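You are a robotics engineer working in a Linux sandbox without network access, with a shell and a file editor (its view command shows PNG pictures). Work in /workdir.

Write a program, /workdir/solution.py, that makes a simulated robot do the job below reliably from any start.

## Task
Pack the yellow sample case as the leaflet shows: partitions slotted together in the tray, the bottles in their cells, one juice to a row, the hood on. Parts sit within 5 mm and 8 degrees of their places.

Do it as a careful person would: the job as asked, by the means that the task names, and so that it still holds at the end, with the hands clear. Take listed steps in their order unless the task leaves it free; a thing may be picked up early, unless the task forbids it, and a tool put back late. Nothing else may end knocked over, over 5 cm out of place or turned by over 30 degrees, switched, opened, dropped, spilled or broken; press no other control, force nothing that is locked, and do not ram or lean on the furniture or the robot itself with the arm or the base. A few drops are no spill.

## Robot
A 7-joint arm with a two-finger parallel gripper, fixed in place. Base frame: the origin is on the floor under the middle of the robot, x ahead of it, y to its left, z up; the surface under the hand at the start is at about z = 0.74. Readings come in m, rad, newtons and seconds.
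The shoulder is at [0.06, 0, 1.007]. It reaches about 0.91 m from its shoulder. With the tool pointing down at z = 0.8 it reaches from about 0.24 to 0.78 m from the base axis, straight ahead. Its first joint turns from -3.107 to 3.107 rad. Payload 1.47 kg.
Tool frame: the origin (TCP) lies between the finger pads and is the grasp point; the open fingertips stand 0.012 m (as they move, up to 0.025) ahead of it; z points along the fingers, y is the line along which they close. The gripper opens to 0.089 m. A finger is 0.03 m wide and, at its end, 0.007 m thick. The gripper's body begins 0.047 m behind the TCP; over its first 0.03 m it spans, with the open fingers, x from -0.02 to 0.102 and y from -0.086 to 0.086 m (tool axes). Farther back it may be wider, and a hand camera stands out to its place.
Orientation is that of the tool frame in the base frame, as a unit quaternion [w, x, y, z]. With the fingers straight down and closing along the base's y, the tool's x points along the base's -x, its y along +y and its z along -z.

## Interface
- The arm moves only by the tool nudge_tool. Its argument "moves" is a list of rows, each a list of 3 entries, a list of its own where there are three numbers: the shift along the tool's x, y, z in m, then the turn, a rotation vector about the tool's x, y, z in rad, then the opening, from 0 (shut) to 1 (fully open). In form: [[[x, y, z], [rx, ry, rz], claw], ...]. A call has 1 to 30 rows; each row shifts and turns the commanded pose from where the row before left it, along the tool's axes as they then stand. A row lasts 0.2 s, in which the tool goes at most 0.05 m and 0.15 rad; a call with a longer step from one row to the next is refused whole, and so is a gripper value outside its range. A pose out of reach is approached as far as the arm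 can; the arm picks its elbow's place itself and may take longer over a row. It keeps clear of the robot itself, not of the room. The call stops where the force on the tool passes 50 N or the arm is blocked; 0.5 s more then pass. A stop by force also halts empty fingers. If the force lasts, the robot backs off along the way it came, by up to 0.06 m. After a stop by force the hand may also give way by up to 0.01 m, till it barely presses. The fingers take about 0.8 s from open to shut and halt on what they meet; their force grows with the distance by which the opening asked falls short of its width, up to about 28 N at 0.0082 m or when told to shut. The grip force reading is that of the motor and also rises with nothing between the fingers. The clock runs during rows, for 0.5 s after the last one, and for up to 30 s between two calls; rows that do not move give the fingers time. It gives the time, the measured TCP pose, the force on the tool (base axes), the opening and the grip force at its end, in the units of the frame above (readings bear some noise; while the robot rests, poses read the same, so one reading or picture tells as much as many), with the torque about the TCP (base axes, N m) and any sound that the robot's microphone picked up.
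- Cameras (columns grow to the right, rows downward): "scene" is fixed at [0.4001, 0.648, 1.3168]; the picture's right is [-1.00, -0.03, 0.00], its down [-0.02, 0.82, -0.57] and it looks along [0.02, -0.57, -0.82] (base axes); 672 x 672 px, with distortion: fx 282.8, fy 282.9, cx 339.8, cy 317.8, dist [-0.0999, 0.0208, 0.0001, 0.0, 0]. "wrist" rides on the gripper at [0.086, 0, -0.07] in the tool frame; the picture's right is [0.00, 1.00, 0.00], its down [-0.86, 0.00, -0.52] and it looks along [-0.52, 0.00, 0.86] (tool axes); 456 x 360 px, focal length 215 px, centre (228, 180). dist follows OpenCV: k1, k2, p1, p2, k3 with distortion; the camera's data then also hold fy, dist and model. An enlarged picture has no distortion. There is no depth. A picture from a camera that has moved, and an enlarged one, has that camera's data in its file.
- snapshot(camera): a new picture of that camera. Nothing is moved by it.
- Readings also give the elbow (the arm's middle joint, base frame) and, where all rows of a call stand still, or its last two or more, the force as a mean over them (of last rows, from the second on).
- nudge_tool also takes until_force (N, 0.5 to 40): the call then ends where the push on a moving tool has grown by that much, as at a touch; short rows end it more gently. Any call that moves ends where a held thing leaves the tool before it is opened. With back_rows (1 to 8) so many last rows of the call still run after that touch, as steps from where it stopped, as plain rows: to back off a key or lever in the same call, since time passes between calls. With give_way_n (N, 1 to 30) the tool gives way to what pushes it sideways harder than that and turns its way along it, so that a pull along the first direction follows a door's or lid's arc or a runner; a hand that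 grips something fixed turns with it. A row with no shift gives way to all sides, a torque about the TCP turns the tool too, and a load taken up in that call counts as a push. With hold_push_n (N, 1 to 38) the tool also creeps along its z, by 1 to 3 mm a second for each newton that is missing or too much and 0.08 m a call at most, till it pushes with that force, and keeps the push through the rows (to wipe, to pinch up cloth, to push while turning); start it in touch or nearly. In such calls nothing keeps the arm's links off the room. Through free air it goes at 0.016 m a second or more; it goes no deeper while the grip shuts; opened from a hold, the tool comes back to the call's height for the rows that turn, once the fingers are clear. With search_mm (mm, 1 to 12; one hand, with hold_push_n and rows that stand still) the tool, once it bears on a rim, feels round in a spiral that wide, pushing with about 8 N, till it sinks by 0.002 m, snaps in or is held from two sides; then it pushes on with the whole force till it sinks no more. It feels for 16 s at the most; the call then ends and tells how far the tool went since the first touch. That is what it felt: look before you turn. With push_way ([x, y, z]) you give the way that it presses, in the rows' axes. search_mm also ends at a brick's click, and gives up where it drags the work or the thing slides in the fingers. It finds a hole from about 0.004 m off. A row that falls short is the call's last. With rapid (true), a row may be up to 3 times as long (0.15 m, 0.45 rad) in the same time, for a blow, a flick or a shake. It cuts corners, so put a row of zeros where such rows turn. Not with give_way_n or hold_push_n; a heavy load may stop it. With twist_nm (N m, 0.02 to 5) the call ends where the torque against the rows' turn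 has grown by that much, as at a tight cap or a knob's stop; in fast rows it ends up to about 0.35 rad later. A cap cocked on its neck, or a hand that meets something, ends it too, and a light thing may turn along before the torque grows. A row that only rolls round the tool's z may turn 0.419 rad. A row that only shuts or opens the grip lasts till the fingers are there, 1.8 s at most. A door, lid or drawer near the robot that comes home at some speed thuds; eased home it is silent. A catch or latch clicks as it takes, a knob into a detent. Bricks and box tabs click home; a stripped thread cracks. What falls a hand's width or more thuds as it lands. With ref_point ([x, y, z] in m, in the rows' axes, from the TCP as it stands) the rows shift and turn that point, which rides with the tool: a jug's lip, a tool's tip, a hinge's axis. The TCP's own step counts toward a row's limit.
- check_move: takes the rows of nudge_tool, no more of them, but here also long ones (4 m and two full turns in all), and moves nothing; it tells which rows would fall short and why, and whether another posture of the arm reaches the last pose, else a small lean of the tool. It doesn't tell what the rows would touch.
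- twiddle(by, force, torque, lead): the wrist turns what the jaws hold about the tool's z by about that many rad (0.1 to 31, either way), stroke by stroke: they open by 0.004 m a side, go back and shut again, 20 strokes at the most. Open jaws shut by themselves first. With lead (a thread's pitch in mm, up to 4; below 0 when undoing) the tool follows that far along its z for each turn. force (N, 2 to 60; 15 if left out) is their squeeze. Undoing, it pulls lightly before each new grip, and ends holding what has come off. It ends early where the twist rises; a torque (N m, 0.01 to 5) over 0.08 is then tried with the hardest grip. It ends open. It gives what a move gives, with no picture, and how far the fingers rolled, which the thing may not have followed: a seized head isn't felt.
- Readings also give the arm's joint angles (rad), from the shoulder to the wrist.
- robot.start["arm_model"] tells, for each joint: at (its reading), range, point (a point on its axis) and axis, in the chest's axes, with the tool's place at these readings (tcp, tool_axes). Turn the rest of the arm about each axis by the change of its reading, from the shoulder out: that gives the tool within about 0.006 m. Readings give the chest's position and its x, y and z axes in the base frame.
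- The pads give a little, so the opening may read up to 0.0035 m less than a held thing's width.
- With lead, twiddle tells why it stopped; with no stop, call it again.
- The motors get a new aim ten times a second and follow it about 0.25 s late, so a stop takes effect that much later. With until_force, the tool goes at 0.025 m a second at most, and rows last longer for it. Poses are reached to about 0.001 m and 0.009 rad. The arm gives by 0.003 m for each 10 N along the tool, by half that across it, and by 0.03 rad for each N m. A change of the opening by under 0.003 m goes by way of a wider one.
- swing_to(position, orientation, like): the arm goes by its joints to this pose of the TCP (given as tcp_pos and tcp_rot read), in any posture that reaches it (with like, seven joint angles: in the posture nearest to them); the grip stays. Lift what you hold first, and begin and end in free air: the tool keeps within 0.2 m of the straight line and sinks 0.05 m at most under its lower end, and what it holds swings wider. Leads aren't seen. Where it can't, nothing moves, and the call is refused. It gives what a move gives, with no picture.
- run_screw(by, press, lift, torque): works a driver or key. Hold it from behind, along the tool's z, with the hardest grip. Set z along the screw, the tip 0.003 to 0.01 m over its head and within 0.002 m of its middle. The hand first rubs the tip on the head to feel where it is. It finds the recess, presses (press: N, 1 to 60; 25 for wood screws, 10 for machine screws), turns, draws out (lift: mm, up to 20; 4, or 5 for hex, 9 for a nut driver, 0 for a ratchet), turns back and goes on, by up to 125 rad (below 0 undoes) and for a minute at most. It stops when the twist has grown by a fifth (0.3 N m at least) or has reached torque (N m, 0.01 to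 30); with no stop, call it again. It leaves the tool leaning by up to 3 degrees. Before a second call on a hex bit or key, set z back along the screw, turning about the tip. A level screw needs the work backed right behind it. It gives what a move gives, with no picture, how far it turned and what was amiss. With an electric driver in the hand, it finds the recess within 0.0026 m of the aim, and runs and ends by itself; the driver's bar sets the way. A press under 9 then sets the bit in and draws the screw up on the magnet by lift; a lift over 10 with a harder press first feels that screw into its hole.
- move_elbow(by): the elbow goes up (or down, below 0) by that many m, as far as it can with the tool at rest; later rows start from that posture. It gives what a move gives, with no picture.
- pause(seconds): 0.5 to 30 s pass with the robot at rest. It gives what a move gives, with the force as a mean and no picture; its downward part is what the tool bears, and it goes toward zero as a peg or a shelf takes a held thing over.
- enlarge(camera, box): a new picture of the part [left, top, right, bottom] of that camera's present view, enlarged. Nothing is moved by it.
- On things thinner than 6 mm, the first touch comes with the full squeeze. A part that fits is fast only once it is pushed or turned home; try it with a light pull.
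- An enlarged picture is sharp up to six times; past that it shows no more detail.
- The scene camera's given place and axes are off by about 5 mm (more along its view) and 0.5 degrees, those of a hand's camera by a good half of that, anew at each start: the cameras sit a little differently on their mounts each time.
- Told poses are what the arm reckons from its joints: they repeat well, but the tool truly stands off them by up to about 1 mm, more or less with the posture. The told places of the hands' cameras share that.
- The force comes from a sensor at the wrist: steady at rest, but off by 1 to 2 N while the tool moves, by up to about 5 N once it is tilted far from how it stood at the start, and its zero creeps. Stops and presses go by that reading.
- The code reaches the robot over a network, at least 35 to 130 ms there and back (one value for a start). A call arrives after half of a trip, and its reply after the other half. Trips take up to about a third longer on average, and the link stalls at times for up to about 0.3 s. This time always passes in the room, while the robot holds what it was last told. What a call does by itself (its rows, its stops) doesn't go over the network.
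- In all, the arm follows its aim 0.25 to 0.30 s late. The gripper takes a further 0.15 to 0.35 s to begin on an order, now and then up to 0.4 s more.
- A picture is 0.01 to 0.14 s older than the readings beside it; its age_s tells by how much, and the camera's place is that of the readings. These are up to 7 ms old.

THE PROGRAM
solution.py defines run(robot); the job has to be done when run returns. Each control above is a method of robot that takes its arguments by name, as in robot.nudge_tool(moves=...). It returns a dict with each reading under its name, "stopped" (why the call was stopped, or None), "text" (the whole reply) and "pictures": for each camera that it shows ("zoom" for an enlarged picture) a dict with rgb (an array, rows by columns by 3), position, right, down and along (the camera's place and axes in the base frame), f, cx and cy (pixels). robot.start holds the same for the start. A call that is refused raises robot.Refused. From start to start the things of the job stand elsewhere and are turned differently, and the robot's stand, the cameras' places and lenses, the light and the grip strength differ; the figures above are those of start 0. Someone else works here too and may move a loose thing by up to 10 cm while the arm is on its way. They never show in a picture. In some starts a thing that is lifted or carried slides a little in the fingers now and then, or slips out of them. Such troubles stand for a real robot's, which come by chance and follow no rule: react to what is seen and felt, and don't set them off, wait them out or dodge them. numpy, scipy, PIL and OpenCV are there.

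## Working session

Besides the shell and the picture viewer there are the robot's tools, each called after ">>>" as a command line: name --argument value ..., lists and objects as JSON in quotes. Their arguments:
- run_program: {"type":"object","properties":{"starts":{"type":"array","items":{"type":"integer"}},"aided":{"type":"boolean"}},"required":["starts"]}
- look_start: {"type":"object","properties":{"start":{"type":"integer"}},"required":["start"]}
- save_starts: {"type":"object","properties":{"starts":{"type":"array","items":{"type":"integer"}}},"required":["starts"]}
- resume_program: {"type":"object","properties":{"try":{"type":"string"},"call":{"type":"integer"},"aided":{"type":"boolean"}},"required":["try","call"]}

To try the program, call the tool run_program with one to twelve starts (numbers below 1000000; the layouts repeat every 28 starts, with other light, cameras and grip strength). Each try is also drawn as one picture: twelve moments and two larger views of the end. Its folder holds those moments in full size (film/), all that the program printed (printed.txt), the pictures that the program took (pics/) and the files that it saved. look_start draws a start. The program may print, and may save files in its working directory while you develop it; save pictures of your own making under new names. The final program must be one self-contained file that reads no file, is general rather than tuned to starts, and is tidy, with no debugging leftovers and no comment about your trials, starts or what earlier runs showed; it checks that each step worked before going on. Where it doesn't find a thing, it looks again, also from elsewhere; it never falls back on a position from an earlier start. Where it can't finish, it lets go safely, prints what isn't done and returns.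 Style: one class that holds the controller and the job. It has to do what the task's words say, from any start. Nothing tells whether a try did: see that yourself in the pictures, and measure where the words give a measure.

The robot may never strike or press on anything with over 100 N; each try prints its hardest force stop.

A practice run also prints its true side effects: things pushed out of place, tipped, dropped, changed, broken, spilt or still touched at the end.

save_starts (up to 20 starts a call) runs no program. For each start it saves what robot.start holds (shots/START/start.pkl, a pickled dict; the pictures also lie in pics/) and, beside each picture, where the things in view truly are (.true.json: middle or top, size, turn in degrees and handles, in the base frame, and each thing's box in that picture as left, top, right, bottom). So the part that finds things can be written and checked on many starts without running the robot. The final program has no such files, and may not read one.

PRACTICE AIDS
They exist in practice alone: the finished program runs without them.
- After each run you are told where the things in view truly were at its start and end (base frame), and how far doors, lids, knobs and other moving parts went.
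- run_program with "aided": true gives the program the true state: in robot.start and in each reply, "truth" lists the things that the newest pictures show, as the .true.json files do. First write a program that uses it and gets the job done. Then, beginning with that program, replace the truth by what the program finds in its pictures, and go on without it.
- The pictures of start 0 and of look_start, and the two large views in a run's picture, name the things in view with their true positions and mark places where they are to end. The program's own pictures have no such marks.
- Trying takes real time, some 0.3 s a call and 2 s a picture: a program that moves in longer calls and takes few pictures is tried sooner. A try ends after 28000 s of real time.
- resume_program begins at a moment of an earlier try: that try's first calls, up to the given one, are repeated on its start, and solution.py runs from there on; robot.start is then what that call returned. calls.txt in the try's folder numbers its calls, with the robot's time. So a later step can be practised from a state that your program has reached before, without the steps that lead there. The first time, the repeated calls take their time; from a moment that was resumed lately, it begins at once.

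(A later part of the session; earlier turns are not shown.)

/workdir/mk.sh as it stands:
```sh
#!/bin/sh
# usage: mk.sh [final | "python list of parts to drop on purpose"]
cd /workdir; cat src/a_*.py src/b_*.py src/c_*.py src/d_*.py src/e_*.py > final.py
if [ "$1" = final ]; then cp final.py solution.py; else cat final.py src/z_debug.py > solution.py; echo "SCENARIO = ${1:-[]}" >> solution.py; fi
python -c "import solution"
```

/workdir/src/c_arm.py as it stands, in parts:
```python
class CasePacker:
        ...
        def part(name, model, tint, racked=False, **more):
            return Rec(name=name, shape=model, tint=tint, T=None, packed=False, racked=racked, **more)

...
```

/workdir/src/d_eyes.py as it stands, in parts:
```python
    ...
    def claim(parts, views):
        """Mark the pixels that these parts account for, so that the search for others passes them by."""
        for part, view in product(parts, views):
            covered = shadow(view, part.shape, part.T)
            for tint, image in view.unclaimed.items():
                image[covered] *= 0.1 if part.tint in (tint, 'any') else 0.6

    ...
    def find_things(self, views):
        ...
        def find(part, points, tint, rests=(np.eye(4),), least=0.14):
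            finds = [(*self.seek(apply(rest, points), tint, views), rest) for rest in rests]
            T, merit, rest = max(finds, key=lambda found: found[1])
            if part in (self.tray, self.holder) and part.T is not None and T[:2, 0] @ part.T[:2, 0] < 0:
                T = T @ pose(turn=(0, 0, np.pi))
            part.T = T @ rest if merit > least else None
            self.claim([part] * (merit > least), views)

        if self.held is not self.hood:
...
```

```bash
cd /workdir; cat src/e_job.py
```

```text
    # ---------------------------------------------------------------- planning

    def room_for(self, solids, T, but=()):
        """The room between solids at a pose and the known things, but for the given ones."""
        near = [p for p in self.known() if p not in but and norm(p.T[:2, 3] - T[:2, 3]) < 0.45]
        return gap_to(solids, np.vstack([apply(inv(T) @ p.T, p.shape.skin) for p in near])) if near else 1.0

    def can_reach(self, T, lift=0.025):
        wrist = T[:3, 3] - 0.247 * T[:3, 2]
        return (slant(T) < 76 * DEG and norm(wrist[:2] - SHOULDER[:2]) > 0.14 + 0.1 * slant(T)
                and stretch(raised(T, lift)) < self.SPAN - 0.003 and abs(roll(T)) < 2.5)

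    def hand_room(self, T, opening, but=()):
        """The room that the hand has at a pose; none if it would meet the table or the leaflet."""
        fingers = hand_shape(opening)
        skin = apply(T, np.vstack([fingers.skin, WRIST.skin]))
        over_table = apply(inv(self.table), skin)
        if ((over_table[:, 0] > -3 * MM) & (over_table[:, 2] < 0)).any():
            return -1.0
        if skin[:, 2].min() < TABLE + 0.04:
            pale, dark = self.ground_at(skin[None])
            if ((pale > 0.5) & (dark < 0.5) & (over_table[:, 0] > 0.2) & (over_table[:, 2] < 0.13)).mean() > 0.03:
                return -1.0
        return self.room_for(fingers.solids + WRIST.solids, T, but)

    @staticmethod
    def turns_of(part, T):
        """The poses in which a part looks the same as at T."""
        T = upright(T) if tilt(T) < 4 * DEG else T
        if part.shape is not BOTTLE:
            return [T, T @ pose(turn=(0, 0, np.pi))]
        way = inv(T)[:3, :3] @ (UP if tilt(T) > 0.1 else (T[:3, 3] - SHOULDER))
        return [T @ pose(turn=(0, 0, np.arctan2(way[1], way[0]) + k * np.pi / 8)) for k in range(16)]

    def grips(self, part, holds, rest=np.eye(4), tips=(0,)):
        """The grips that the hand can take on a part, to bring it to rest so; roomy and upright ones first.
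        The closing fingers can tip a lying partition up, by so many degrees."""
        found = []
        for turned, tip in product(self.turns_of(part, part.T), tips):
            T = min((turned @ pose(turn=(way * tip * DEG, 0, 0)) for way in (1, -1)), key=tilt)
            for way in holds:
                tool, at_rest = T @ way.T, slant(rest @ way.T)
                if at_rest < 70 * DEG and self.can_reach(tool):
                    opening = min(way.width + 0.024 + 0.13 * np.sin(tip * DEG), 0.088)
                    cost = np.hypot(slant(tool), at_rest) + 0.1 * abs(roll(tool)) + way.cost + 1.2 * tip * DEG
                    found.append(Rec(tool=tool, hold=way, opening=opening, cost=cost, room=None))
        found.sort(key=lambda grip: grip.cost)
        for least, most in ((0.007, 2), (0.002, 0.007), (-0.002, 0.002)):
            for grip in found:
                if grip.room is None:
                    grip.room = self.hand_room(grip.tool, grip.opening)
                if least < grip.room <= most:
                    yield grip

    def seat_for(self, part, hold):
        """The part's pose in the tray, turned so that the hand can put it there with that hold; or None."""
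        entry = part.gates[-1 if part is self.hood else 0] + 0.005
        seats = [S for S in self.turns_of(part, self.tray.T @ part.seat) if self.can_reach(S @ hold.T, entry)]
        for S in sorted(seats, key=lambda S: abs(roll(S @ hold.T))):
            if self.hand_room(S @ hold.T, hold.width + 0.01, [part]) > 0:
                return inv(self.tray.T) @ S

    def best_grip(self, part):
        """The best grip with which a part can go straight into the tray; or None."""
        lies = part.tint == 'brown' and tilt(part.T) > 40 * DEG
        for grip in self.grips(part, part.holds, tips=(0, 12, 25) if lies else (0,)):
            grip.seat = self.seat_for(part, grip.hold)
            if grip.seat is not None:
                return grip

    def free_spots(self, turns):
        """Poses on bare table, turned by these angles from their bearing; roomy and near ones first."""
        spots = apply(self.table, np.array(list(product(np.arange(0.07, 0.5, 0.035), np.arange(-0.7, 0.7, 0.035), [0]))))
        spots = spots[abs(norm(spots[:, :2] - SHOULDER[:2], axis=1) - 0.5) < 0.17]
        taken = np.vstack([apply(p.T, p.shape.skin) for p in self.known() if p is not self.held])
        room = cKDTree(taken[:, :2]).query(spots[:, :2])[0]
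        merit = np.minimum(room, 0.13) - 0.12 * norm(spots - self.tool[:3, 3], axis=1)
        spots = [s for s in spots[np.argsort(-merit)[:80]] if self.on_table(s + np.array(circle(0, 0.065, 12)))]
        return [pose(spot, (0, 0, bearing(spot) + turn * DEG)) for spot in spots[:20] for turn in turns]

    def resting_places(self, part):
        """Where a stray part could be put, the better kind first: the holds to take it by, how it would rest,
        the spots, and the hold by which it is then to be taken, if that needs room."""
        if part.shape is BOTTLE:
            yield part.makeshifts, np.eye(4), self.free_spots(range(0, 360, 30)), None
            for way in (1, -1):
                rest = LYING @ pose(turn=(0, 0, (1 - way) * np.pi / 2))
                yield part.makeshifts, rest, self.free_spots((180, 135, -135, 90, -90)), hold((0, 0, 56), 45 * way, 66)
        if part.tint == 'brown':
            edge = [self.table @ pose((0.011, y, 0), (0, 0, np.pi)) for y in np.arange(-0.6, 0.6, 0.02)]
            edge = [T for T in sorted(edge, key=lambda T: norm(T[:3, 3] - part.T[:3, 3]))
                    if self.on_table(apply(T, np.array(list(product((-0.01, -0.06), (-0.12, 0, 0.12), [0])))))]
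            for way in (1, -1):
                pinch = Rec(T=pose(turn=(-way * 25 * DEG, 0, 0)) @ part.holds[8].T, width=0.082)
                yield part.edge_holds, FLAT @ pose(turn=(0, 0, (1 - way) * np.pi / 2)), edge, pinch

    def spot_for(self, part, hold, rest, spots, later=None):
        """The first of the spots at which the part can be set down with that hold; or None."""
        for spot in spots:
            T = spot @ rest
            if (self.can_reach(T @ hold.T) and (later is None or self.can_reach(T @ later.T))
                    and self.room_for(part.shape.solids, T, [part]) > 0.02
                    and all(self.hand_room(T @ way.T, min(way.width + 0.024, 0.088), [part]) > 0.006
                            for way in (hold, later) if way)):
                return T

    def plan_move(self, part):
        """A grip on a stray part and a pose to bring it to, in which it is easier to take; or None."""
        for holds, rest, spots, later in self.resting_places(part):
            tried = []
            for grip in self.grips(part, holds, rest):
                if not any(grip.hold is way for way in tried):
                    tried.append(grip.hold)
                    T = self.spot_for(part, grip.hold, rest, spots, later)
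                    if T is not None:
                        return grip, T

    # ---------------------------------------------------------------- taking a part

    def take(self, part, grip):
        """Grip a part that has just been located."""
        self.set_opening(grip.opening)
        self.go(grip.tool @ pose((0, 0, -0.045)))
        if grip.hold.width > 0.05:  # the fingertips feel for the table and clear it again
            self.line(grip.tool @ pose((0, 0, -0.008)), self.GENTLE)
            if not self.feel(grip.tool @ pose((0, 0, 0.004)), self.CREEP, 3):
                self.line(self.tool @ pose((0, 0, -self.LIFT)))
        elif not self.feel(grip.tool, self.GENTLE, 6):
            raise RuntimeError(f'the fingers met something beside the {part.name}')
        missed_by = (inv(grip.tool) @ self.tool)[:3, 3] * [1, 0, 1]
        self.grasp(part, inv(grip.hold.T @ pose(missed_by)), grip.hold.width)

    def lift(self):
        self.held.racked = False
        self.line(raised(self.tool, 0.025), self.GENTLE)
        self.rise()

    def set_down(self, T):
        """Carry the held part to a pose on the table, lower it till it touches, and let go."""
        tool = T @ inv(self.grip)
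        self.go(raised(tool, 0.035))
        self.feel(raised(tool, -0.003), 0.004, 3)
        self.release(0.024)
        self.rise()

    def put_aside(self):
        """Set the held part on a free spot; a partition is set on edge at a slant, from where it sinks flat."""
        part = self.held
        way = Rec(T=inv(self.grip), width=self.grip_width)
        rest = np.eye(4)
        if part.tint == 'brown':
            rest = pose(turn=(30 * DEG * (self.grip_width < 0.05), 0, 0)) @ hand((0, 0, 0), 0) @ self.grip
            skin = apply(rest, part.shape.skin)
            rest = pose(-np.r_[skin[:, :2].mean(0), skin[:, 2].min() - 2 * MM]) @ rest
        T = self.spot_for(part, way, rest, self.free_spots((0, 45, -45, 90, -90, 135, -135, 180)))
        if T is None:
            raise RuntimeError(f'there is no room to put the {part.name} down')
        self.set_down(T)

    def move_bottle_from(self, points):
        """Make room by putting aside the loose bottle that stands nearest to the points."""
        loose = [b for b in self.bottles if b.T is not None and not b.packed and self.stands(b)]
        gaps = [norm((points - b.T[:3, 3])[:, :2], axis=1).min() for b in loose]
        if min(gaps, default=1) > 0.17:
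            raise RuntimeError('there is no room to work in')
        bottle = loose[np.argmin(gaps)]
        self.locate(bottle)
        grip = self.best_grip(bottle)
        if grip is None:
            raise RuntimeError('a bottle that is in the way cannot be taken')
        self.take(bottle, grip)
        self.lift()
        self.put_aside()

    def way_free(self, shift):
        """Whether the holder, with its partitions, can be pushed that far over the table."""
        rack = [self.holder] + self.racked()
        rim = apply(pose(shift) @ self.holder.T, np.array(list(product((-0.03, 0.03), (-0.05, 0.05), [0]))))
        return self.on_table(rim) and all(self.room_for(p.shape.solids, pose(t * shift) @ p.T, rack) > 0.004
                                          for p in rack for t in (0.25, 0.5, 0.75, 1))

    def push_holder(self, shift):
        """Slide the holder across its slots by the partition that is in the fingers."""
        if not self.feel(pose(shift) @ self.tool, 0.005, 8):
            raise RuntimeError('the holder sticks')
        self.holder.T = pose(shift) @ self.holder.T
        self.fill_rack()

    def draw_holder_in(self, card):
        """Draw the holder toward the robot until that partition can be reached."""
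        across = self.holder.T[:3, 1] * np.sign(self.holder.T[:3, 1] @ (SHOULDER - self.holder.T[:3, 3]))
        nearest = min(self.racked(), key=lambda other: norm(other.T[:3, 3] - SHOULDER))
        for way in np.arange(0.012, 0.16, 0.004):
            if any(self.can_reach(T @ way_to_hold.T) for way_to_hold in card.holds[8:13]
                   for T in self.turns_of(card, pose((way - 0.006) * across) @ card.T)):
                break
        if not self.way_free(way * across):
            return self.move_bottle_from(apply(pose(way * across) @ self.holder.T, HOLDER.skin))
        self.locate(nearest)
        grip = self.best_grip(nearest)
        if grip is None:
            raise RuntimeError('the holder is out of reach')
        self.take(nearest, grip)
        self.push_holder(way * across)
        self.release(0.02)

    def ease(self, part):
        """Do one thing that makes a part easier to take."""
        if part.racked:
            return self.draw_holder_in(part)
        plan = self.plan_move(part)
        if plan:
            self.take(part, plan[0])
            self.lift()
            return self.set_down(plan[1])
        grip = next(self.grips(part, part.makeshifts, part.T), None) if part.tint == 'brown' else None
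        if grip:
            self.take(part, grip)
            self.lift()
            return self.put_aside()
        self.move_bottle_from(apply(part.T, part.shape.skin))

    def fetch(self, part):
        """Find a part, make it ready to be taken if need be, and lift it. Gives its seat, or None if it is in."""
        for _ in range(6):
            self.locate(part)
            if self.seated(part):
                return None
            grip = self.best_grip(part)
            if grip:
                break
            self.ease(part)
        else:
            raise RuntimeError(f'the {part.name} cannot be taken')
        self.take(part, grip)
        if self.racked() == [part]:
            back = self.holder.T[:3, 1] * (self.holder.T[:3, 1] @ (self.holder.home - self.holder.T)[:3, 3])
            if norm(back) > 0.015 and self.way_free(back):
                self.push_holder(back)
        self.lift()

    # ---------------------------------------------------------------- putting a part in

    def over_seat(self, seat, height):
        """The tool pose that holds the part straight, that high over its seat."""
        return raised(self.tray.T @ seat, height) @ inv(self.grip)

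    def aim(self, part, T, doubt):
        """Hold the part near a tool pose over its seat, and measure both it and the tray."""
        if part is self.hood:  # it hides the tray unless it is drawn back
            edge = apply(T @ self.grip, np.array([0.0835, 0, 0.1015]))
            camera = T @ self.mount
            ray = unit(edge - camera[:3, 3]) + unit(camera[:3, :3] @ [0, -0.8, 1])
            seen = camera[:3, 3] + ray * (TABLE + 0.05 - camera[2, 3]) / ray[2]
            T = pose((apply(T @ self.grip, np.array([0.072, 0, 0])) - seen) * [1, 1, 0]) @ T
        views = [self.look_at([self.tray, part], T)]
        skin, in_hand = part.shape.skin, apply(self.grip, part.shape.skin)
        if part is self.hood:
            rim = apply(self.tray.T, TRAY.skin[TRAY.skin[:, 2] > 0.04])
            ahead = apply(inv(self.tool), rim)[:, 0]
            views.append(self.snap(rim[ahead > ahead.max() - 0.04]))
        elif part.tint == 'brown':
            for piece in (skin[:, 0] > skin[:, 0].max() - 0.012, (abs(in_hand[:, 0]) < 0.035) & (skin[:, 2] > 0.06)):
                views.append(self.snap(apply(part.T, skin[piece])))
        if self.fit_in_hand(part, views) < 0.5:
            self.put_aside()
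            raise RuntimeError(f'the {part.name} has shifted too far in the fingers')
        self.grip = inv(self.tool) @ part.T
        if not self.fit_on_table(self.tray, views, doubt):
            raise RuntimeError('the tray is not where it was')

    def lower_in(self, part, seat):
        """Lower the held part into its seat, feeling at each rim whether it passes. Tells whether it is home."""
        self.line(self.over_seat(seat, part.gates[0] + 0.005), self.GENTLE)
        unloaded = self.rest()
        for gate in part.gates:
            if not (self.feel(self.over_seat(seat, gate + 0.004), 0.005, 4)
                    and self.feel(self.over_seat(seat, gate - 0.004), self.CREEP, 4)
                    and self.rest() < unloaded + 1.5):
                return False
        if self.feel(self.over_seat(seat, 0.006), 0.005, 4):
            self.feel(self.over_seat(seat, -0.002), self.CREEP, 3)
        return part.T[2, 3] < TABLE + seat[2, 3] + 0.012

    def put_in(self, part):
        """Carry the held part to the tray and seat it."""
        if self.tray.T is None:
            raise RuntimeError('the tray was not found')
        seat = self.seat_for(part, Rec(T=inv(self.grip), width=self.grip_width))
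        above = max(part.gates[0] + 0.03, 0.125 - part.seat[2, 3])
        if seat is not None:
            self.aim(part, self.over_seat(seat, above), 6)
            for _ in range(4):
                self.aim(part, self.over_seat(seat, above if part is self.hood else part.gates[0] + 0.012), 2)
                if self.lower_in(part, seat):
                    self.release()
                    self.line(raised(self.tool, 0.04), self.GENTLE)
                    return
                self.line(raised(self.tool, TABLE + seat[2, 3] + above - part.T[2, 3]), self.GENTLE)
        self.put_aside()
        raise RuntimeError(f'the {part.name} does not go in')

    def seated(self, part):
        """Whether a part, as it was last measured, sits in its place."""
        D = inv(self.tray.T @ part.seat) @ part.T
        turned = abs(np.sin(heading(D))) * (part.shape is not BOTTLE)
        return norm(apply(D, part.shape.middle) - part.shape.middle) < 0.0045 and max(tilt(D), turned) < 5 * DEG

    def check_seats(self, parts, views):
        """See in the views whether the parts sit in their places."""
        if parts != [self.hood] and not self.fit_on_table(self.tray, views, 3):
            raise RuntimeError('the tray is not where it was')
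        for part in parts:
            part.packed, part.T = False, self.tray.T @ part.seat
            support = self.fit(part, views, freedom(1.5, 1.5, 3, 1.5, 1.5, 1 * (part.shape is not BOTTLE)))
            part.packed = support > 0.45 and self.seated(part)
            if not part.packed:
                raise RuntimeError(f'the {part.name} does not sit right')

    # ---------------------------------------------------------------- the job

    def pack(self, part):
        if part is self.hood and not self.held:
            self.check_seats(self.steps[:-1], self.look_round(self.tray, ((-0.8, 0.22), (0.8, 0.22))))
        if self.held is not part:
            self.fetch(part)
        if not self.held:
            part.packed = True
            return
        self.put_in(part)
        aside = pose((0, 0.03 * (part.tint == 'brown'), 0))
        self.check_seats([part], [self.look_at([self.tray, part], raised(self.tool, 0.04) @ aside)])

    def next_step(self):
        if (self.mount == self.MOUNT).all():
            return self.calibrate()
        part = next(part for part in self.steps if not part.packed)
        if self.held and self.held is not part:
            return self.put_aside()
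        self.pack(part)

    def work(self):
        """Do the steps in turn; after a mishap, get clear, look at everything again and go on."""
        mishaps, in_doubt = 0, True
        while not self.hood.packed:
            try:
                if in_doubt:
                    if self.held is self.hood:
                        self.put_aside()
                    self.survey()
                self.next_step()
                in_doubt = False
            except (RuntimeError, self.robot.Refused) as mishap:
                mishaps, in_doubt = mishaps + 1, True
                print(f'{mishap}; looking again')
                if mishaps > self.PATIENCE:
                    return

    def let_go(self):
        """Leave nothing in the fingers: set it on a free spot, or else on what is beneath it."""
        try:
            self.put_aside()
        except RuntimeError:
            if self.held:
                self.feel(raised(self.tool, TABLE - apply(self.held.T, self.held.shape.skin)[:, 2].min()), 0.005, 3)
                self.release()

    def run(self):
        try:
            self.rise()
            start = polar(self.tool)
            self.travel(from_polar(*start[:5], np.clip(start[5], -1.5, 1.5)))
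            self.take_readings(self.robot.move_elbow(by=0.1))
            self.work()
            if self.held:
                self.let_go()
            self.rise()
        except (RuntimeError, self.robot.Refused) as failure:
            print(failure)
        left = [part.name for part in self.steps if not part.packed]
        print('Not done: ' + ', '.join(left) if left else 'The case is packed.')


def run(robot):
    CasePacker(robot).run()
```

```bash
cd /workdir; cat src/z_debug.py; cat dev/t1.py; cat dev/rp.py; cat dev/sum.py; ls dev runs
```

```text
import pickle, traceback, time as clock
np.set_printoptions(suppress=True, precision=1, linewidth=200)
LOG = open('log.txt', 'w')
def log(*a): print(*a, file=LOG, flush=True)
NAMES = {'tray': 'shelf tray', 'hood': 'case hood', 'holder': 'partition holder', 'orange bottle': 'orange juice bottle', 'apple bottle': 'apple juice bottle'}
def brief(p): return None if p.T is None else '%s t%.0f h%.0f' % ((apply(p.T, p.shape.middle) * 1e3).round().astype(int).tolist(), tilt(p.T) / DEG, heading(p.T) / DEG)
class Debug(CasePacker):
    pics = []; fits = []; truth = []; time = 0; last = None; quiet = False; events = []; merits = []
    def take_readings(self, reply):
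        super().take_readings(reply); self.truth = reply.get('truth') or self.truth; self.time = reply['time']; self.last = reply
        if reply.get('stopped') or 'out of reach' in reply.get('text', '') or 'sound' in reply.get('text', ''):
            log('   t%.0f' % self.time, [l[:50] for l in reply['text'].split('\n') if l.startswith(('stopped', 'out of', 'sound'))], self.tool[:3, 3] * 1e3, self.force)
    def view_of(self, p):
        v = super().view_of(p); v.n = len(self.pics)
        self.pics.append(dict(rgb=cv2.imencode('.png', p['rgb'])[1], f=p['f'], cx=p['cx'], cy=p['cy'], T=self.tool.copy(), w=self.width, truth=self.truth, mount=self.mount.copy(), gain=self.gain, time=self.time)); return v
    def err(self, part):
        name = part.name.rstrip(' 123'); c = [t for t in self.truth if t['name'] == NAMES.get(name, name)]
        if not c or part.T is None: return ''
        mid = apply(part.T, part.shape.middle); t = min(c, key=lambda t: norm(t['centre'] - mid))
        return 'ERR %s yaw %.1f tilt %.1f/%d' % (part.T[:3, :3].T @ (mid - t['centre']) * 1e3, 0 if part.shape is BOTTLE or t['tilt'] > 20 else (heading(part.T) / DEG - t['yaw'] + 90) % 180 - 90, tilt(part.T) / DEG, t['tilt'])
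    def state(self):
        return dict(parts=[(p.name, None if p.T is None else p.T.copy(), p.packed, p.racked) for p in [self.tray, self.holder] + self.steps], table=self.table, overview=[v.n for v in self.overview], mount=self.mount.copy(), tool=self.tool.copy(), tone=self.table_tone, gain=self.gain, pic=len(self.pics))
    def event(self, kind, part=None):
        self.events.append(dict(self.state(), kind=kind, part=part and part.name)); return 'e%d' % (len(self.events) - 1)
    def note(self, part, T0, views, r, free=None, frame=None):
        D = inv(T0) @ part.T
        self.fits.append(dict(name=part.name, T0=T0, T=part.T.copy(), views=[v.n for v in views], free=free, frame=frame, support=r, held=part is self.held, mount=self.mount.copy(), others=[(p.name, p.T.copy()) for p in self.known() if p is not part]))
        log('  f%d t%.0f' % (len(self.fits) - 1, self.time), part.name, 'HELD' if part is self.held else '', [v.n for v in views], '%.2f' % r, 'd', D[:3, 3] * 1e3, turn_of(D) / DEG, self.err(part))
    def fit(self, part, views, free, frame=None, mount_free=freedom()):
        T0 = part.T.copy(); r = super().fit(part, views, free, frame, mount_free)
        if self.quiet: self.tried.append((r, views))
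        else: self.note(part, T0, views, r, free, frame)
        return r
    def fit_in_hand(self, part, views):
        T0 = part.T.copy(); self.quiet, self.tried = True, []; r = super().fit_in_hand(part, views); self.quiet = False; self.note(part, T0, views, r, part.free); return r
    def locate_stray(self, part):
        T0 = part.T.copy(); self.quiet, self.tried = True, []; e = self.event('stray', part)
        try: super().locate_stray(part)
        finally:
            self.quiet = False
            if self.tried and part.T is not None: self.note(part, T0, self.tried[-1][1], max(t[0] for t in self.tried[-20:]))
            log('NOTE stray', e, part.name, brief(part), self.err(part), 'f%d' % (len(self.fits) - 1))
    def seek(self, points, tint, views):
        T, m = super().seek(points, tint, views); self.merits.append('%s%.0f' % (tint[0], m * 100)); return T, m
    def survey(self):
        self.merits = []; super().survey(); log('SURVEY', self.event('survey'), [v.n for v in self.overview], ' '.join(self.merits), 'table %.0f %.1f' % (norm(self.table[:2, 3]) * 1e3, heading(self.table) / DEG))
        log('  ', '; '.join('%s %s' % (p.name[:5], brief(p)) for p in [self.tray, self.holder] + self.steps if not p.packed and not p.racked))
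    def calibrate(self):
        super().calibrate(); D = inv(self.MOUNT) @ self.mount; log('MOUNT', D[:3, 3] * 1e3, turn_of(D) * 1e3)
    def lower_in(self, part, seat):
        r = super().lower_in(part, seat); log('  lower_in', r, 'left %.1f' % ((part.T[2, 3] - TABLE - part.seat[2, 3]) * 1e3), self.force); return r
    def ease(self, part):
        log('NOTE ease', self.event('ease', part), part.name, 't%.0f' % self.time); super().ease(part)
    def set_down(self, T):
        log('NOTE set_down', self.held.name, T[:3, 3] * 1e3, 'tilt %.0f slant %.0f' % (tilt(T) / DEG, slant(T @ inv(self.grip)) / DEG)); super().set_down(T)
    def pack(self, part):
        log('PACK', part.name, 't%.0f' % self.time); super().pack(part)
    def next_step(self):
        try: super().next_step()
        except Exception as e: log('TROUBLE', 't%.0f' % self.time, str(e), [l.split()[-1] for l in traceback.format_exc().split('\n') if 'File' in l][4:]); raise
    def grasp(self, part, grip, width):
        try: super().grasp(part, grip, width)
        finally: log('NOTE' if slant(self.tool) > .5 or width > .03 else ' ', ' grasp', part.name, 'slant %.0f roll %.2f stretch %.3f w %.1f F %.1f z %.1f' % (slant(self.tool) / DEG, roll(self.tool), stretch(self.tool), self.width * 1e3, self.last['grip_force'], self.tool[2, 3] * 1e3), self.force)
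    DROPS = []
    def put_in(self, part):
        if part.name in self.DROPS:
            self.DROPS.remove(part.name); u = self.dice.uniform(0, 1.05) ** 1.3
            a, b = polar(self.tool), polar(hand(self.tray.T[:3, 3] * [1, 1, 0] + 1.01 * UP, bearing(self.tray.T[:3, 3])))
            self.travel(from_polar(*(a + (b - a) * u))); d = inv(self.tool)[:3, :3] @ (unit(from_polar(*b)[:3, 3] - from_polar(*a)[:3, 3]) * self.dice.uniform(0, .025) + self.dice.normal(size=3) * .004)
            r = self.dice.normal(size=3) * .025; self.held = None; part.T = None; self.claw = (self.width + .02) / .089
            self.send([(d, r)] * 3); log('NOTE test drop', part.name, self.tool[:3, 3] * 1e3); raise RuntimeError('test drop')
        super().put_in(part)
    def work(self):
        if self.DROPS: self.PATIENCE += len(self.DROPS)
        super().work()
def run(robot):
    d = Debug(robot); d.dice = np.random.default_rng(int(robot.start['pictures']['wrist']['rgb'].sum())); d.DROPS = list(SCENARIO)
    try: d.run()
    finally: pickle.dump(dict(pics=d.pics, fits=d.fits, events=d.events), open('dbg.pkl', 'wb'))
from rp import *
ims=[]
for d in sorted(glob.glob('/workdir/runs/017*')):
    r=Scene(d.split('/')[-1]); P=r.d['pics']; n=next(i for i,p in enumerate(P) if p['f']>220)
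    V=[r.view(i,P[n+5]['mount']) for i in range(n)]; r.overview=V; r.balance(V)
    for v in V:
        bare=v.in_sight&(v.classes['any']<.3); bright=v.tones[...,0]>1.6*r.table_tone; v.ground=np.float32(np.dstack([bare&bright,bare&~bright]))
    t=time.time(); r.find_table(); t1=time.time(); r.find_things(V); t2=time.time()
    g=[r.best_grip(p) for p in r.steps]; t3=time.time()
    print(d[-3:],'%.0f %.1f'%(norm(r.table[:2,3])*1e3,heading(r.table)/DEG),'%.1f %.1f %.1f'%(t1-t,t2-t1,t3-t2),[x and '%.0f/%.1f'%(slant(x.tool)/DEG,roll(x.tool)) for x in g])
    X,Y=np.meshgrid(np.arange(-.1,.7,.003),np.arange(-.7,.7,.003),indexing='ij'); pale,dark=r.ground_at(apply(r.table,np.dstack([X,Y,0*X])))
    im=(np.dstack([pale,dark,0*dark])/np.maximum(pale+dark,1)[...,None]*255).astype('u1'); im[33,::3]=(0,0,255); ims.append(im[::-1,::-1])
sheet(ims,'/tmp/s.png',3,w=467)
import sys,time; sys.path.insert(0,'/workdir/dev'); sys.path.insert(0,'/workdir')
from util import *
from final import *
import final
NAMES = {'tray': 'shelf tray', 'hood': 'case hood', 'holder': 'partition holder', 'orange bottle': 'orange juice bottle', 'apple bottle': 'apple juice bottle'}
class Replay(CasePacker):
    def __init__(s,run):
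        super().__init__(Rec(start=dict(tcp_rot=[1,0,0,0],tcp_pos=[0,0,0],grip_width=0,ft_force=[0,0,0])))
        s.d=pickle.load(open(glob.glob(f'/workdir/runs/{run}*/dbg.pkl')[0],'rb')); s.proto={p.name:p for p in [s.tray,s.holder]+s.steps}
    def known(s): return s.others
    def view(s,n,mount=None):
        p=dict(s.d['pics'][n]); p['rgb']=cv2.imdecode(p['rgb'],1); s.tool=p['T']; s.held=None; s.width=p['w']; s.gain=p['gain']; s.mount=p['mount'] if mount is None else mount
        v=s.view_of(p); v.truth=p['truth']; return v
    def mk(s,name,T): return Rec(**{**vars(s.proto.get(name) or s.proto[name+' 1']),'T':T.copy()})
    def setup(s,k):
        f=s.d['fits'][k]; V=[s.view(n,f['mount']) for n in f['views']]; s.others=[s.mk(*o) for o in f['others']]; return f,s.mk(f['name'],f['T0']),V
    def err(s,part,v):
        c=[t for t in v.truth if t['name']==NAMES.get(part.name.rstrip(' 123'),part.name.rstrip(' 123'))]
        if not c: return None
        mid=apply(part.T,np.array([0,0,c[0]['size'][2]/2])); t=min(c,key=lambda t:norm(t['centre']-mid))
        return np.r_[part.T[:3,:3].T@(mid-t['centre'])*1e3,0 if part.shape is BOTTLE else (heading(part.T)/DEG-t['yaw']+90)%180-90,tilt(part.T)/DEG-t['tilt']]
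    def draw(s,v,parts,k=2):
        im=cv2.resize(v.rgb.astype('u1'),None,fx=k,fy=k,interpolation=cv2.INTER_CUBIC)
        for p,col in zip(parts,((0,255,255),(255,0,255),(255,255,255))*4):
            pts,_,_=s.edge_points(p,v)
            for u in pixels(v,apply(inv(v.camera)@p.T,pts)): cv2.circle(im,tuple((((u+.5)*k-.5)*8).astype(int).tolist()),10,col,-1,cv2.LINE_AA,3)
        return im
if __name__=='__main__':
    r=Replay(sys.argv[1]); ims=[]; L=[]
    for a in sys.argv[2:]:
        if a[0]=='p': ims.append(cv2.resize(r.view(int(a[1:])).rgb.astype('u1'),None,fx=2,fy=2)); L.append(a); continue
        f,p,V=r.setup(int(a)); p.T=f['T']; ims+=[r.draw(v,[p]) for v in V]; L+=[a]*len(V)
    sheet(ims,'/tmp/s.png',2 if len(ims)<5 else 3,w=800 if len(ims)<5 else 600,labels=L)
class Scene(Replay):
    """restore the state at an event"""
    known=CasePacker.known
    def restore(s,k):
        e=s.d['events'][k]
        for n,T,pk,rk in e['parts']: p=s.proto[n]; p.T,p.packed,p.racked=T,pk,rk
        s.table,s.table_tone=e['table'],e['tone']; s.overview=[s.view(n,e['mount']) for n in e['overview']]; s.gain=e['gain']
        for v in s.overview:
            s.develop(v); bare=v.in_sight&(v.classes['any']<.3); bright=v.tones[...,0]>1.6*s.table_tone; v.ground=np.float32(np.dstack([bare&bright,bare&~bright]))
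        s.tool=e['tool']; s.e=e; return s.proto.get(e['part'])
import sys,glob,re
for d in sorted(glob.glob(f'/workdir/runs/{sys.argv[1]}*')):
    try: L=open(d+'/log.txt').read().split('\n')
    except Exception: print(d,'no log'); continue
    print('==',d.split('/')[-1],'layout',int(d.split('start')[-1])%28, [l for l in L if l.startswith('MOUNT')][:1])
    cur=''; low={}
    for i,l in enumerate(L):
        if l.startswith('PACK'): cur=l[5:]
        if l.startswith(('TROUBLE','NOTE')) or 'lower_in False' in l or 'sound' in l or 'out of reach' in l and i>0: print('  ',i,cur,'|',l.strip()[:190])
        m=re.match(r'  (f\d+) t\d+ ([a-z ]+?)(?: \d)? (HELD)? ?\[[\d, ]+\] ([\d.]+) d',l)
        if m:
            k=m[2].strip()[:5]+('H' if m[3] else ''); low[k]=min(low.get(k,(9,'')),(float(m[4]),m[1]))
            e=re.search(r'ERR \[(.*?)\] yaw (\S+) tilt (\S+)/(\d+)',l)
            if e:
                v=[float(x) for x in e[1].split()]
                if max(abs(v[0]),abs(v[1]))>2.5 or abs(v[2])>4 or abs(float(e[2]))>1.3 or abs(float(e[3])-int(e[4]))>2.5: print('   ERR',l.strip()[:150])
    print('   low',' '.join(f'{k}:{v[0]:.2f}({v[1]})' for k,v in low.items() if v[0]<.72))
dev:
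base.py
bench.py
cal8.npy
e1.py
e2.py
e20.py
e3.py
e4.py
e5.py
e6.py
e7.py
geo0.py
m1.py
m2.py
m3.py
mot.py
reach.py
rp.py
sheet.py
sum.py
t1.py
util.py

runs:
002_start1
004_start3
005_start3
006_start3
007_start1
008_start3
009_start3
010_start3
012_start3
013_start3
014_start100
014_start101
014_start102
014_start103
014_start104
014_start105
014_start106
014_start107
015_start107
016_start107
017_start100
017_start101
017_start102
017_start103
017_start104
017_start105
017_start106
017_start108
017_start109
017_start110
017_start111
017_start113
018_start3
```

```bash
cd /workdir; export OMP_NUM_THREADS=1; python - <<'E'
s=open('src/d_eyes.py').read()
s=s.replace("""            part.T = T @ rest if merit > least else None
            self.claim([part] * (merit > least), views)
""","""            part.T = None
            if merit > least:
                part.T = T @ rest
                self.claim([part], views)
""")
open('src/d_eyes.py','w').write(s)
E
./mk.sh; rm -f /tmp/s.png; cd dev; python t1.py
```

```text
100 449 44.9 0.1 1.3 0.3 ['10/1.2', '0/1.2', '0/1.1', '18/-0.0', '3/-0.0', '0/0.0', '0/-0.0', '0/0.0', '0/0.0', '0/-1.0']
101 348 45.1 0.1 1.5 0.4 ['8/0.7', '0/0.7', '0/0.6', '0/-0.0', '0/0.0', '0/-0.0', '0/-0.0', '0/-0.0', '0/-0.0', '0/0.2']
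102 299 0.3 0.2 1.9 0.4 ['0/0.8', '0/0.8', '0/0.7', '0/-0.0', '12/-0.0', '0/0.0', '0/-0.0', '0/-0.0', '0/-0.0', '0/1.6']
103 399 45.4 0.1 1.2 0.3 ['0/1.0', '0/1.0', '0/1.0', '0/-0.0', '0/-0.0', '3/0.0', '0/-0.0', '0/0.0', '0/0.0', '0/-0.4']
104 350 45.0 0.1 1.4 0.5 ['0/1.1', '0/1.1', '0/1.0', '0/-0.0', '0/0.0', '3/-0.0', '0/-0.0', '3/-0.0', '9/-0.0', '0/-1.2']
105 399 0.7 0.1 1.6 0.3 ['0/0.4', '0/0.3', '0/0.3', '0/0.0', '9/0.0', '6/-0.0', '0/0.0', '0/-0.0', '0/-0.0', '0/-0.9']
106 399 45.3 0.1 1.2 0.3 ['6/0.6', '0/0.5', '0/0.5', '0/-0.0', '0/0.0', '12/0.0', '0/0.0', '0/0.0', '0/0.0', '0/1.1']
108 300 44.9 0.1 1.2 0.4 ['0/1.1', '0/1.1', '0/1.0', '0/0.0', '0/0.0', '0/0.0', '0/-0.0', '0/0.0', '0/0.0', '0/1.5']
109 350 -0.0 0.2 1.9 0.4 [None, '6/0.9', '0/0.8', '0/-0.0', '0/0.0', '0/0.0', '0/0.0', '0/0.8', '0/0.0', '0/-1.5']
110 346 45.2 0.1 1.4 0.4 ['6/0.8', '0/0.8', '0/0.7', '0/-0.0', '0/0.0', '0/0.0', '0/0.0', '0/-0.0', '0/0.0', '0/-0.7']
111 400 45.3 0.2 1.5 0.5 ['2/0.7', '0/0.7', '0/0.6', '0/0.4', '0/-0.4', '3/-0.0', '0/0.0', '3/-0.0', '9/-0.0', '0/-0.2']
113 399 45.2 0.1 1.4 0.3 [None, '2/0.9', '0/0.9', '0/0.0', '0/-0.0', '0/0.0', '0/0.0', '3/-0.0', '0/0.0', '0/-0.5']
```

View /tmp/s.png

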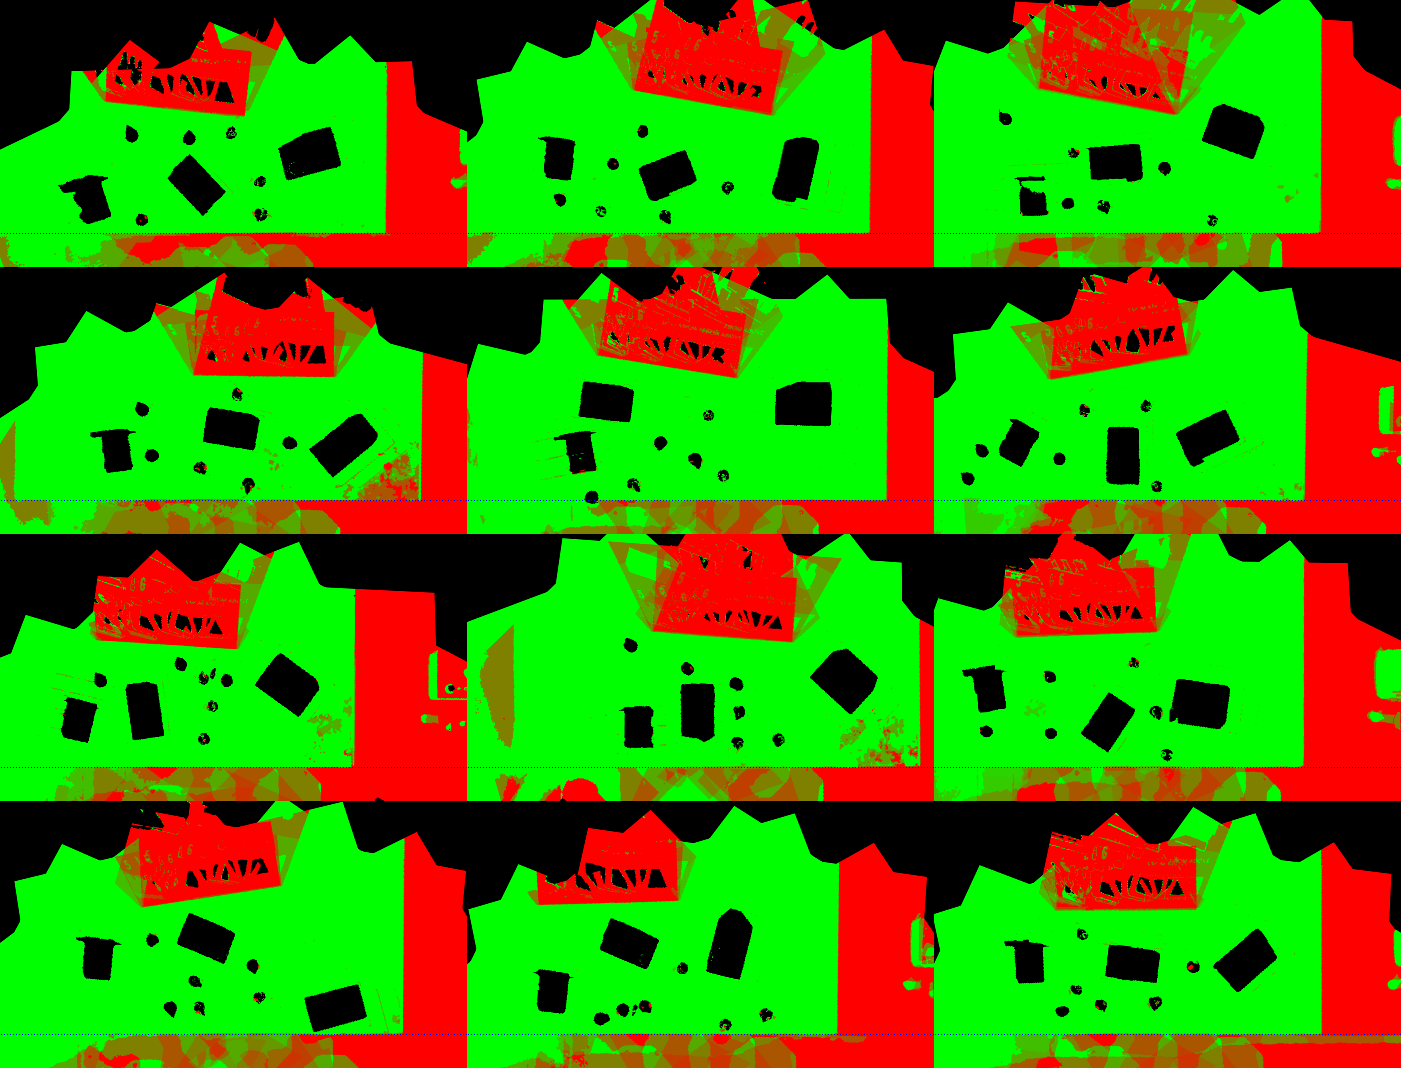

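>>> run_program --starts '[101,103,109,110,113]' --aided true

```text
start 101: the program ran to its end; ended at 548 s after 411 calls; force stops 0; side effects: none; picture: runs/019_start101/film.png
truly, at the start (base frame, m): shelf tray middle [0.299, 0.439, 0.765], turned 157.0 degrees; long partition middle [0.143, 0.729, 0.786], turned -51.0 degrees; short partition middle [0.068, 0.669, 0.786], turned -51.0 degrees; short partition middle [0.106, 0.699, 0.786], turned -51.0 degrees; orange juice bottle middle [0.205, 0.577, 0.796], turned -180.0 degrees; orange juice bottle middle [0.018, 0.611, 0.796], turned -44.0 degrees; orange juice bottle middle [0.337, 0.583, 0.796], turned 135.0 degrees; apple juice bottle middle [0.209, 0.361, 0.796], turned -105.0 degrees; apple juice bottle middle [0.081, 0.503, 0.796], turned 13.0 degrees; apple juice bottle middle [0.403, 0.286, 0.796], turned -79.0 degrees; case hood middle [0.583, 0.178, 0.805], turned -147.0 degrees; leaflet middle [0.604, 0.574, 0.873], turned -55.0 degrees
truly, at the end (base frame, m): shelf tray middle [0.299, 0.439, 0.765], turned 157.0 degrees; case hood middle [0.3, 0.438, 0.824], turned 157.0 degrees; leaflet middle [0.604, 0.574, 0.873], turned -55.0 degrees; partition holder middle [0.105, 0.698, 0.752], turned -51.0 degrees
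The case is packed.

start 103: the program ran to its end; ended at 613 s after 476 calls; force stops 0; side effects: none; picture: runs/019_start103/film.png
truly, at the start (base frame, m): shelf tray middle [0.42, 0.438, 0.765], turned -54.0 degrees; long partition middle [0.164, 0.671, 0.786], turned -37.0 degrees; short partition middle [0.105, 0.595, 0.786], turned -37.0 degrees; short partition middle [0.134, 0.633, 0.786], turned -37.0 degrees; orange juice bottle middle [0.199, 0.551, 0.796], turned 21.0 degrees; orange juice bottle middle [0.518, 0.289, 0.796], turned 163.0 degrees; orange juice bottle middle [0.273, 0.668, 0.796], turned -125.0 degrees; apple juice bottle middle [0.276, 0.425, 0.796], turned -102.0 degrees; apple juice bottle middle [0.347, 0.288, 0.796], turned 133.0 degrees; apple juice bottle middle [0.507, 0.499, 0.796], turned 33.0 degrees; case hood middle [0.625, 0.171, 0.805], turned 175.0 degrees; leaflet middle [0.672, 0.553, 0.873], turned -45.0 degrees
truly, at the end (base frame, m): shelf tray middle [0.421, 0.439, 0.765], turned -54.0 degrees; case hood middle [0.42, 0.439, 0.824], turned -54.0 degrees; leaflet middle [0.672, 0.553, 0.873], turned -45.0 degrees; partition holder middle [0.133, 0.631, 0.752], turned -37.0 degrees
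the orange bottle 3 has shifted too far in the fingers; looking again
the apple bottle 2 slipped out of the fingers; looking again
The case is packed.

start 109: the program ran to its end; ended at 643 s after 463 calls; force stops 0; side effects: none; picture: runs/019_start109/film.png
truly, at the start (base frame, m): shelf tray middle [0.485, 0.177, 0.765], turned 146.0 degrees; long partition middle [0.626, 0.535, 0.786], turned -81.0 degrees; short partition middle [0.531, 0.52, 0.786], turned -81.0 degrees; short partition middle [0.579, 0.528, 0.786], turned -81.0 degrees; orange juice bottle middle [0.456, 0.541, 0.796], turned 177.0 degrees; orange juice bottle middle [0.619, 0.351, 0.796], turned -92.0 degrees; orange juice bottle middle [0.451, 0.349, 0.796], turned 120.0 degrees; apple juice bottle middle [0.659, 0.1, 0.796], turned 163.0 degrees; apple juice bottle middle [0.517, 0.035, 0.796], turned -103.0 degrees; apple juice bottle middle [0.39, 0.002, 0.796], turned -42.0 degrees; case hood middle [0.546, -0.1, 0.805], turned -99.0 degrees
truly, at the end (base frame, m): shelf tray middle [0.486, 0.176, 0.765], turned 146.0 degrees; case hood middle [0.487, 0.176, 0.824], turned -34.0 degrees; leaflet middle [0.842, 0.243, 0.873], turned -88.0 degrees; partition holder middle [0.577, 0.529, 0.752], turned -81.0 degrees
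The case is packed.

start 110: the program ran to its end; ended at 588 s after 438 calls; force stops 0; side effects: none; picture: runs/019_start110/film.png
truly, at the start (base frame, m): shelf tray middle [0.387, 0.506, 0.765], turned 113.0 degrees; long partition middle [0.155, 0.72, 0.786], turned -50.0 degrees; short partition middle [0.081, 0.658, 0.786], turned -50.0 degrees; short partition middle [0.118, 0.689, 0.786], turned -50.0 degrees; orange juice bottle middle [0.431, 0.351, 0.796], turned -15.0 degrees; orange juice bottle middle [0.167, 0.437, 0.796], turned 44.0 degrees; orange juice bottle middle [0.268, 0.615, 0.796], turned 93.0 degrees; apple juice bottle middle [0.381, 0.273, 0.796], turned -146.0 degrees; apple juice bottle middle [0.229, 0.377, 0.796], turned -125.0 degrees; apple juice bottle middle [0.274, 0.442, 0.796], turned 48.0 degrees; case hood middle [0.519, 0.086, 0.805], turned -30.0 degrees; leaflet middle [0.545, 0.663, 0.873], turned -36.0 degrees
truly, at the end (base frame, m): shelf tray middle [0.386, 0.506, 0.765], turned 113.0 degrees; case hood middle [0.386, 0.507, 0.824], turned 112.0 degrees; leaflet middle [0.545, 0.663, 0.873], turned -36.0 degrees; partition holder middle [0.116, 0.687, 0.752], turned -50.0 degrees
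the orange bottle 3 slipped out of the fingers; looking again
The case is packed.

start 113: the program ran to its end; ended at 573 s after 456 calls; force stops 0; side effects: none; picture: runs/019_start113/film.png
truly, at the start (base frame, m): shelf tray middle [0.353, 0.504, 0.765], turned -52.0 degrees; long partition middle [0.173, 0.758, 0.786], turned -43.0 degrees; short partition middle [0.108, 0.687, 0.786], turned -43.0 degrees; short partition middle [0.14, 0.722, 0.786], turned -43.0 degrees; orange juice bottle middle [0.475, 0.371, 0.796], turned 122.0 degrees; orange juice bottle middle [0.201, 0.486, 0.796], turned 94.0 degrees; orange juice bottle middle [0.106, 0.553, 0.796], turned -49.0 degrees; apple juice bottle middle [0.325, 0.377, 0.796], turned 63.0 degrees; apple juice bottle middle [0.181, 0.569, 0.796], turned 26.0 degrees; apple juice bottle middle [0.309, 0.671, 0.796], turned -132.0 degrees; case hood middle [0.598, 0.271, 0.805], turned -4.0 degrees
truly, at the end (base frame, m): case hood middle [0.353, 0.504, 0.824], turned 128.0 degrees; leaflet middle [0.525, 0.7, 0.873], turned -45.0 degrees; partition holder middle [0.139, 0.722, 0.752], turned -43.0 degrees
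the orange bottle 2 slipped out of the fingers; looking again
The case is packed.
```

```bash
cd /workdir; python dev/sum.py 019
```

```text
== 019_start101 layout 17 ['MOUNT [-0.8  0.4  2.1] [4.2 4.9 2.7]']
   low short:0.69(f78)
== 019_start103 layout 19 ['MOUNT [ 1.9 -0.4  3.1] [-0.5 -0.6 -3.5]']
   ERR f48 t307 orange bottle 3 HELD [45] 0.36 d [ 18.   -2.7 -24.1] [-0.8 -7.9 -0. ] ERR [  9.4 -13.3 -18.1] yaw 0.0 tilt 8.0/15
   72 orange bottle 3 t280 | NOTE set_down orange bottle 3 [308.1 605.1 740. ] tilt 0 slant 0
   74 orange bottle 3 t280 | TROUBLE t320 the orange bottle 3 has shifted too far in the fingers ['put_in', 'put_in', 'aim']
   103 apple bottle 2 t430 | TROUBLE t445 the apple bottle 2 slipped out of the fingers ['fetch', 'lift', 'rise', 'line', 'follow', 'send']
   low short:0.70(f81) long :0.71(f79) orangH:0.36(f48)
== 019_start109 layout 25 ['MOUNT [ 1.7  1.3 -2.7] [-1.9  0.1  0.3]']
   15 long partition t60 | NOTE ease e1 long partition t71
   18 long partition t60 | NOTE set_down orange bottle 2 [418.1 494.2 740. ] tilt 0 slant 0
   24 long partition t60 | NOTE ease e2 long partition t114
   low short:0.65(f91)
== 019_start110 layout 26 ['MOUNT [-0.6  1.1  3.5] [-2.1 -1.8  0.1]']
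   75 orange bottle 3 t302 | TROUBLE t320 the orange bottle 3 slipped out of the fingers ['fetch', 'lift', 'rise', 'line', 'follow', 'send']
   low short:0.60(f79)
== 019_start113 layout 1 ['MOUNT [ 1.   0.6 -1.8] [-6.3  0.7 -0.6]']
   15 long partition t49 | NOTE ease e1 long partition t58
   77 orange bottle 2 t271 | TROUBLE t307 the orange bottle 2 slipped out of the fingers ['put_in', 'put_in', 'lower_in', 'lower_in', 'feel', 'follow', 'send']
   low long :0.68(f83) hood:0.69(f92)
```

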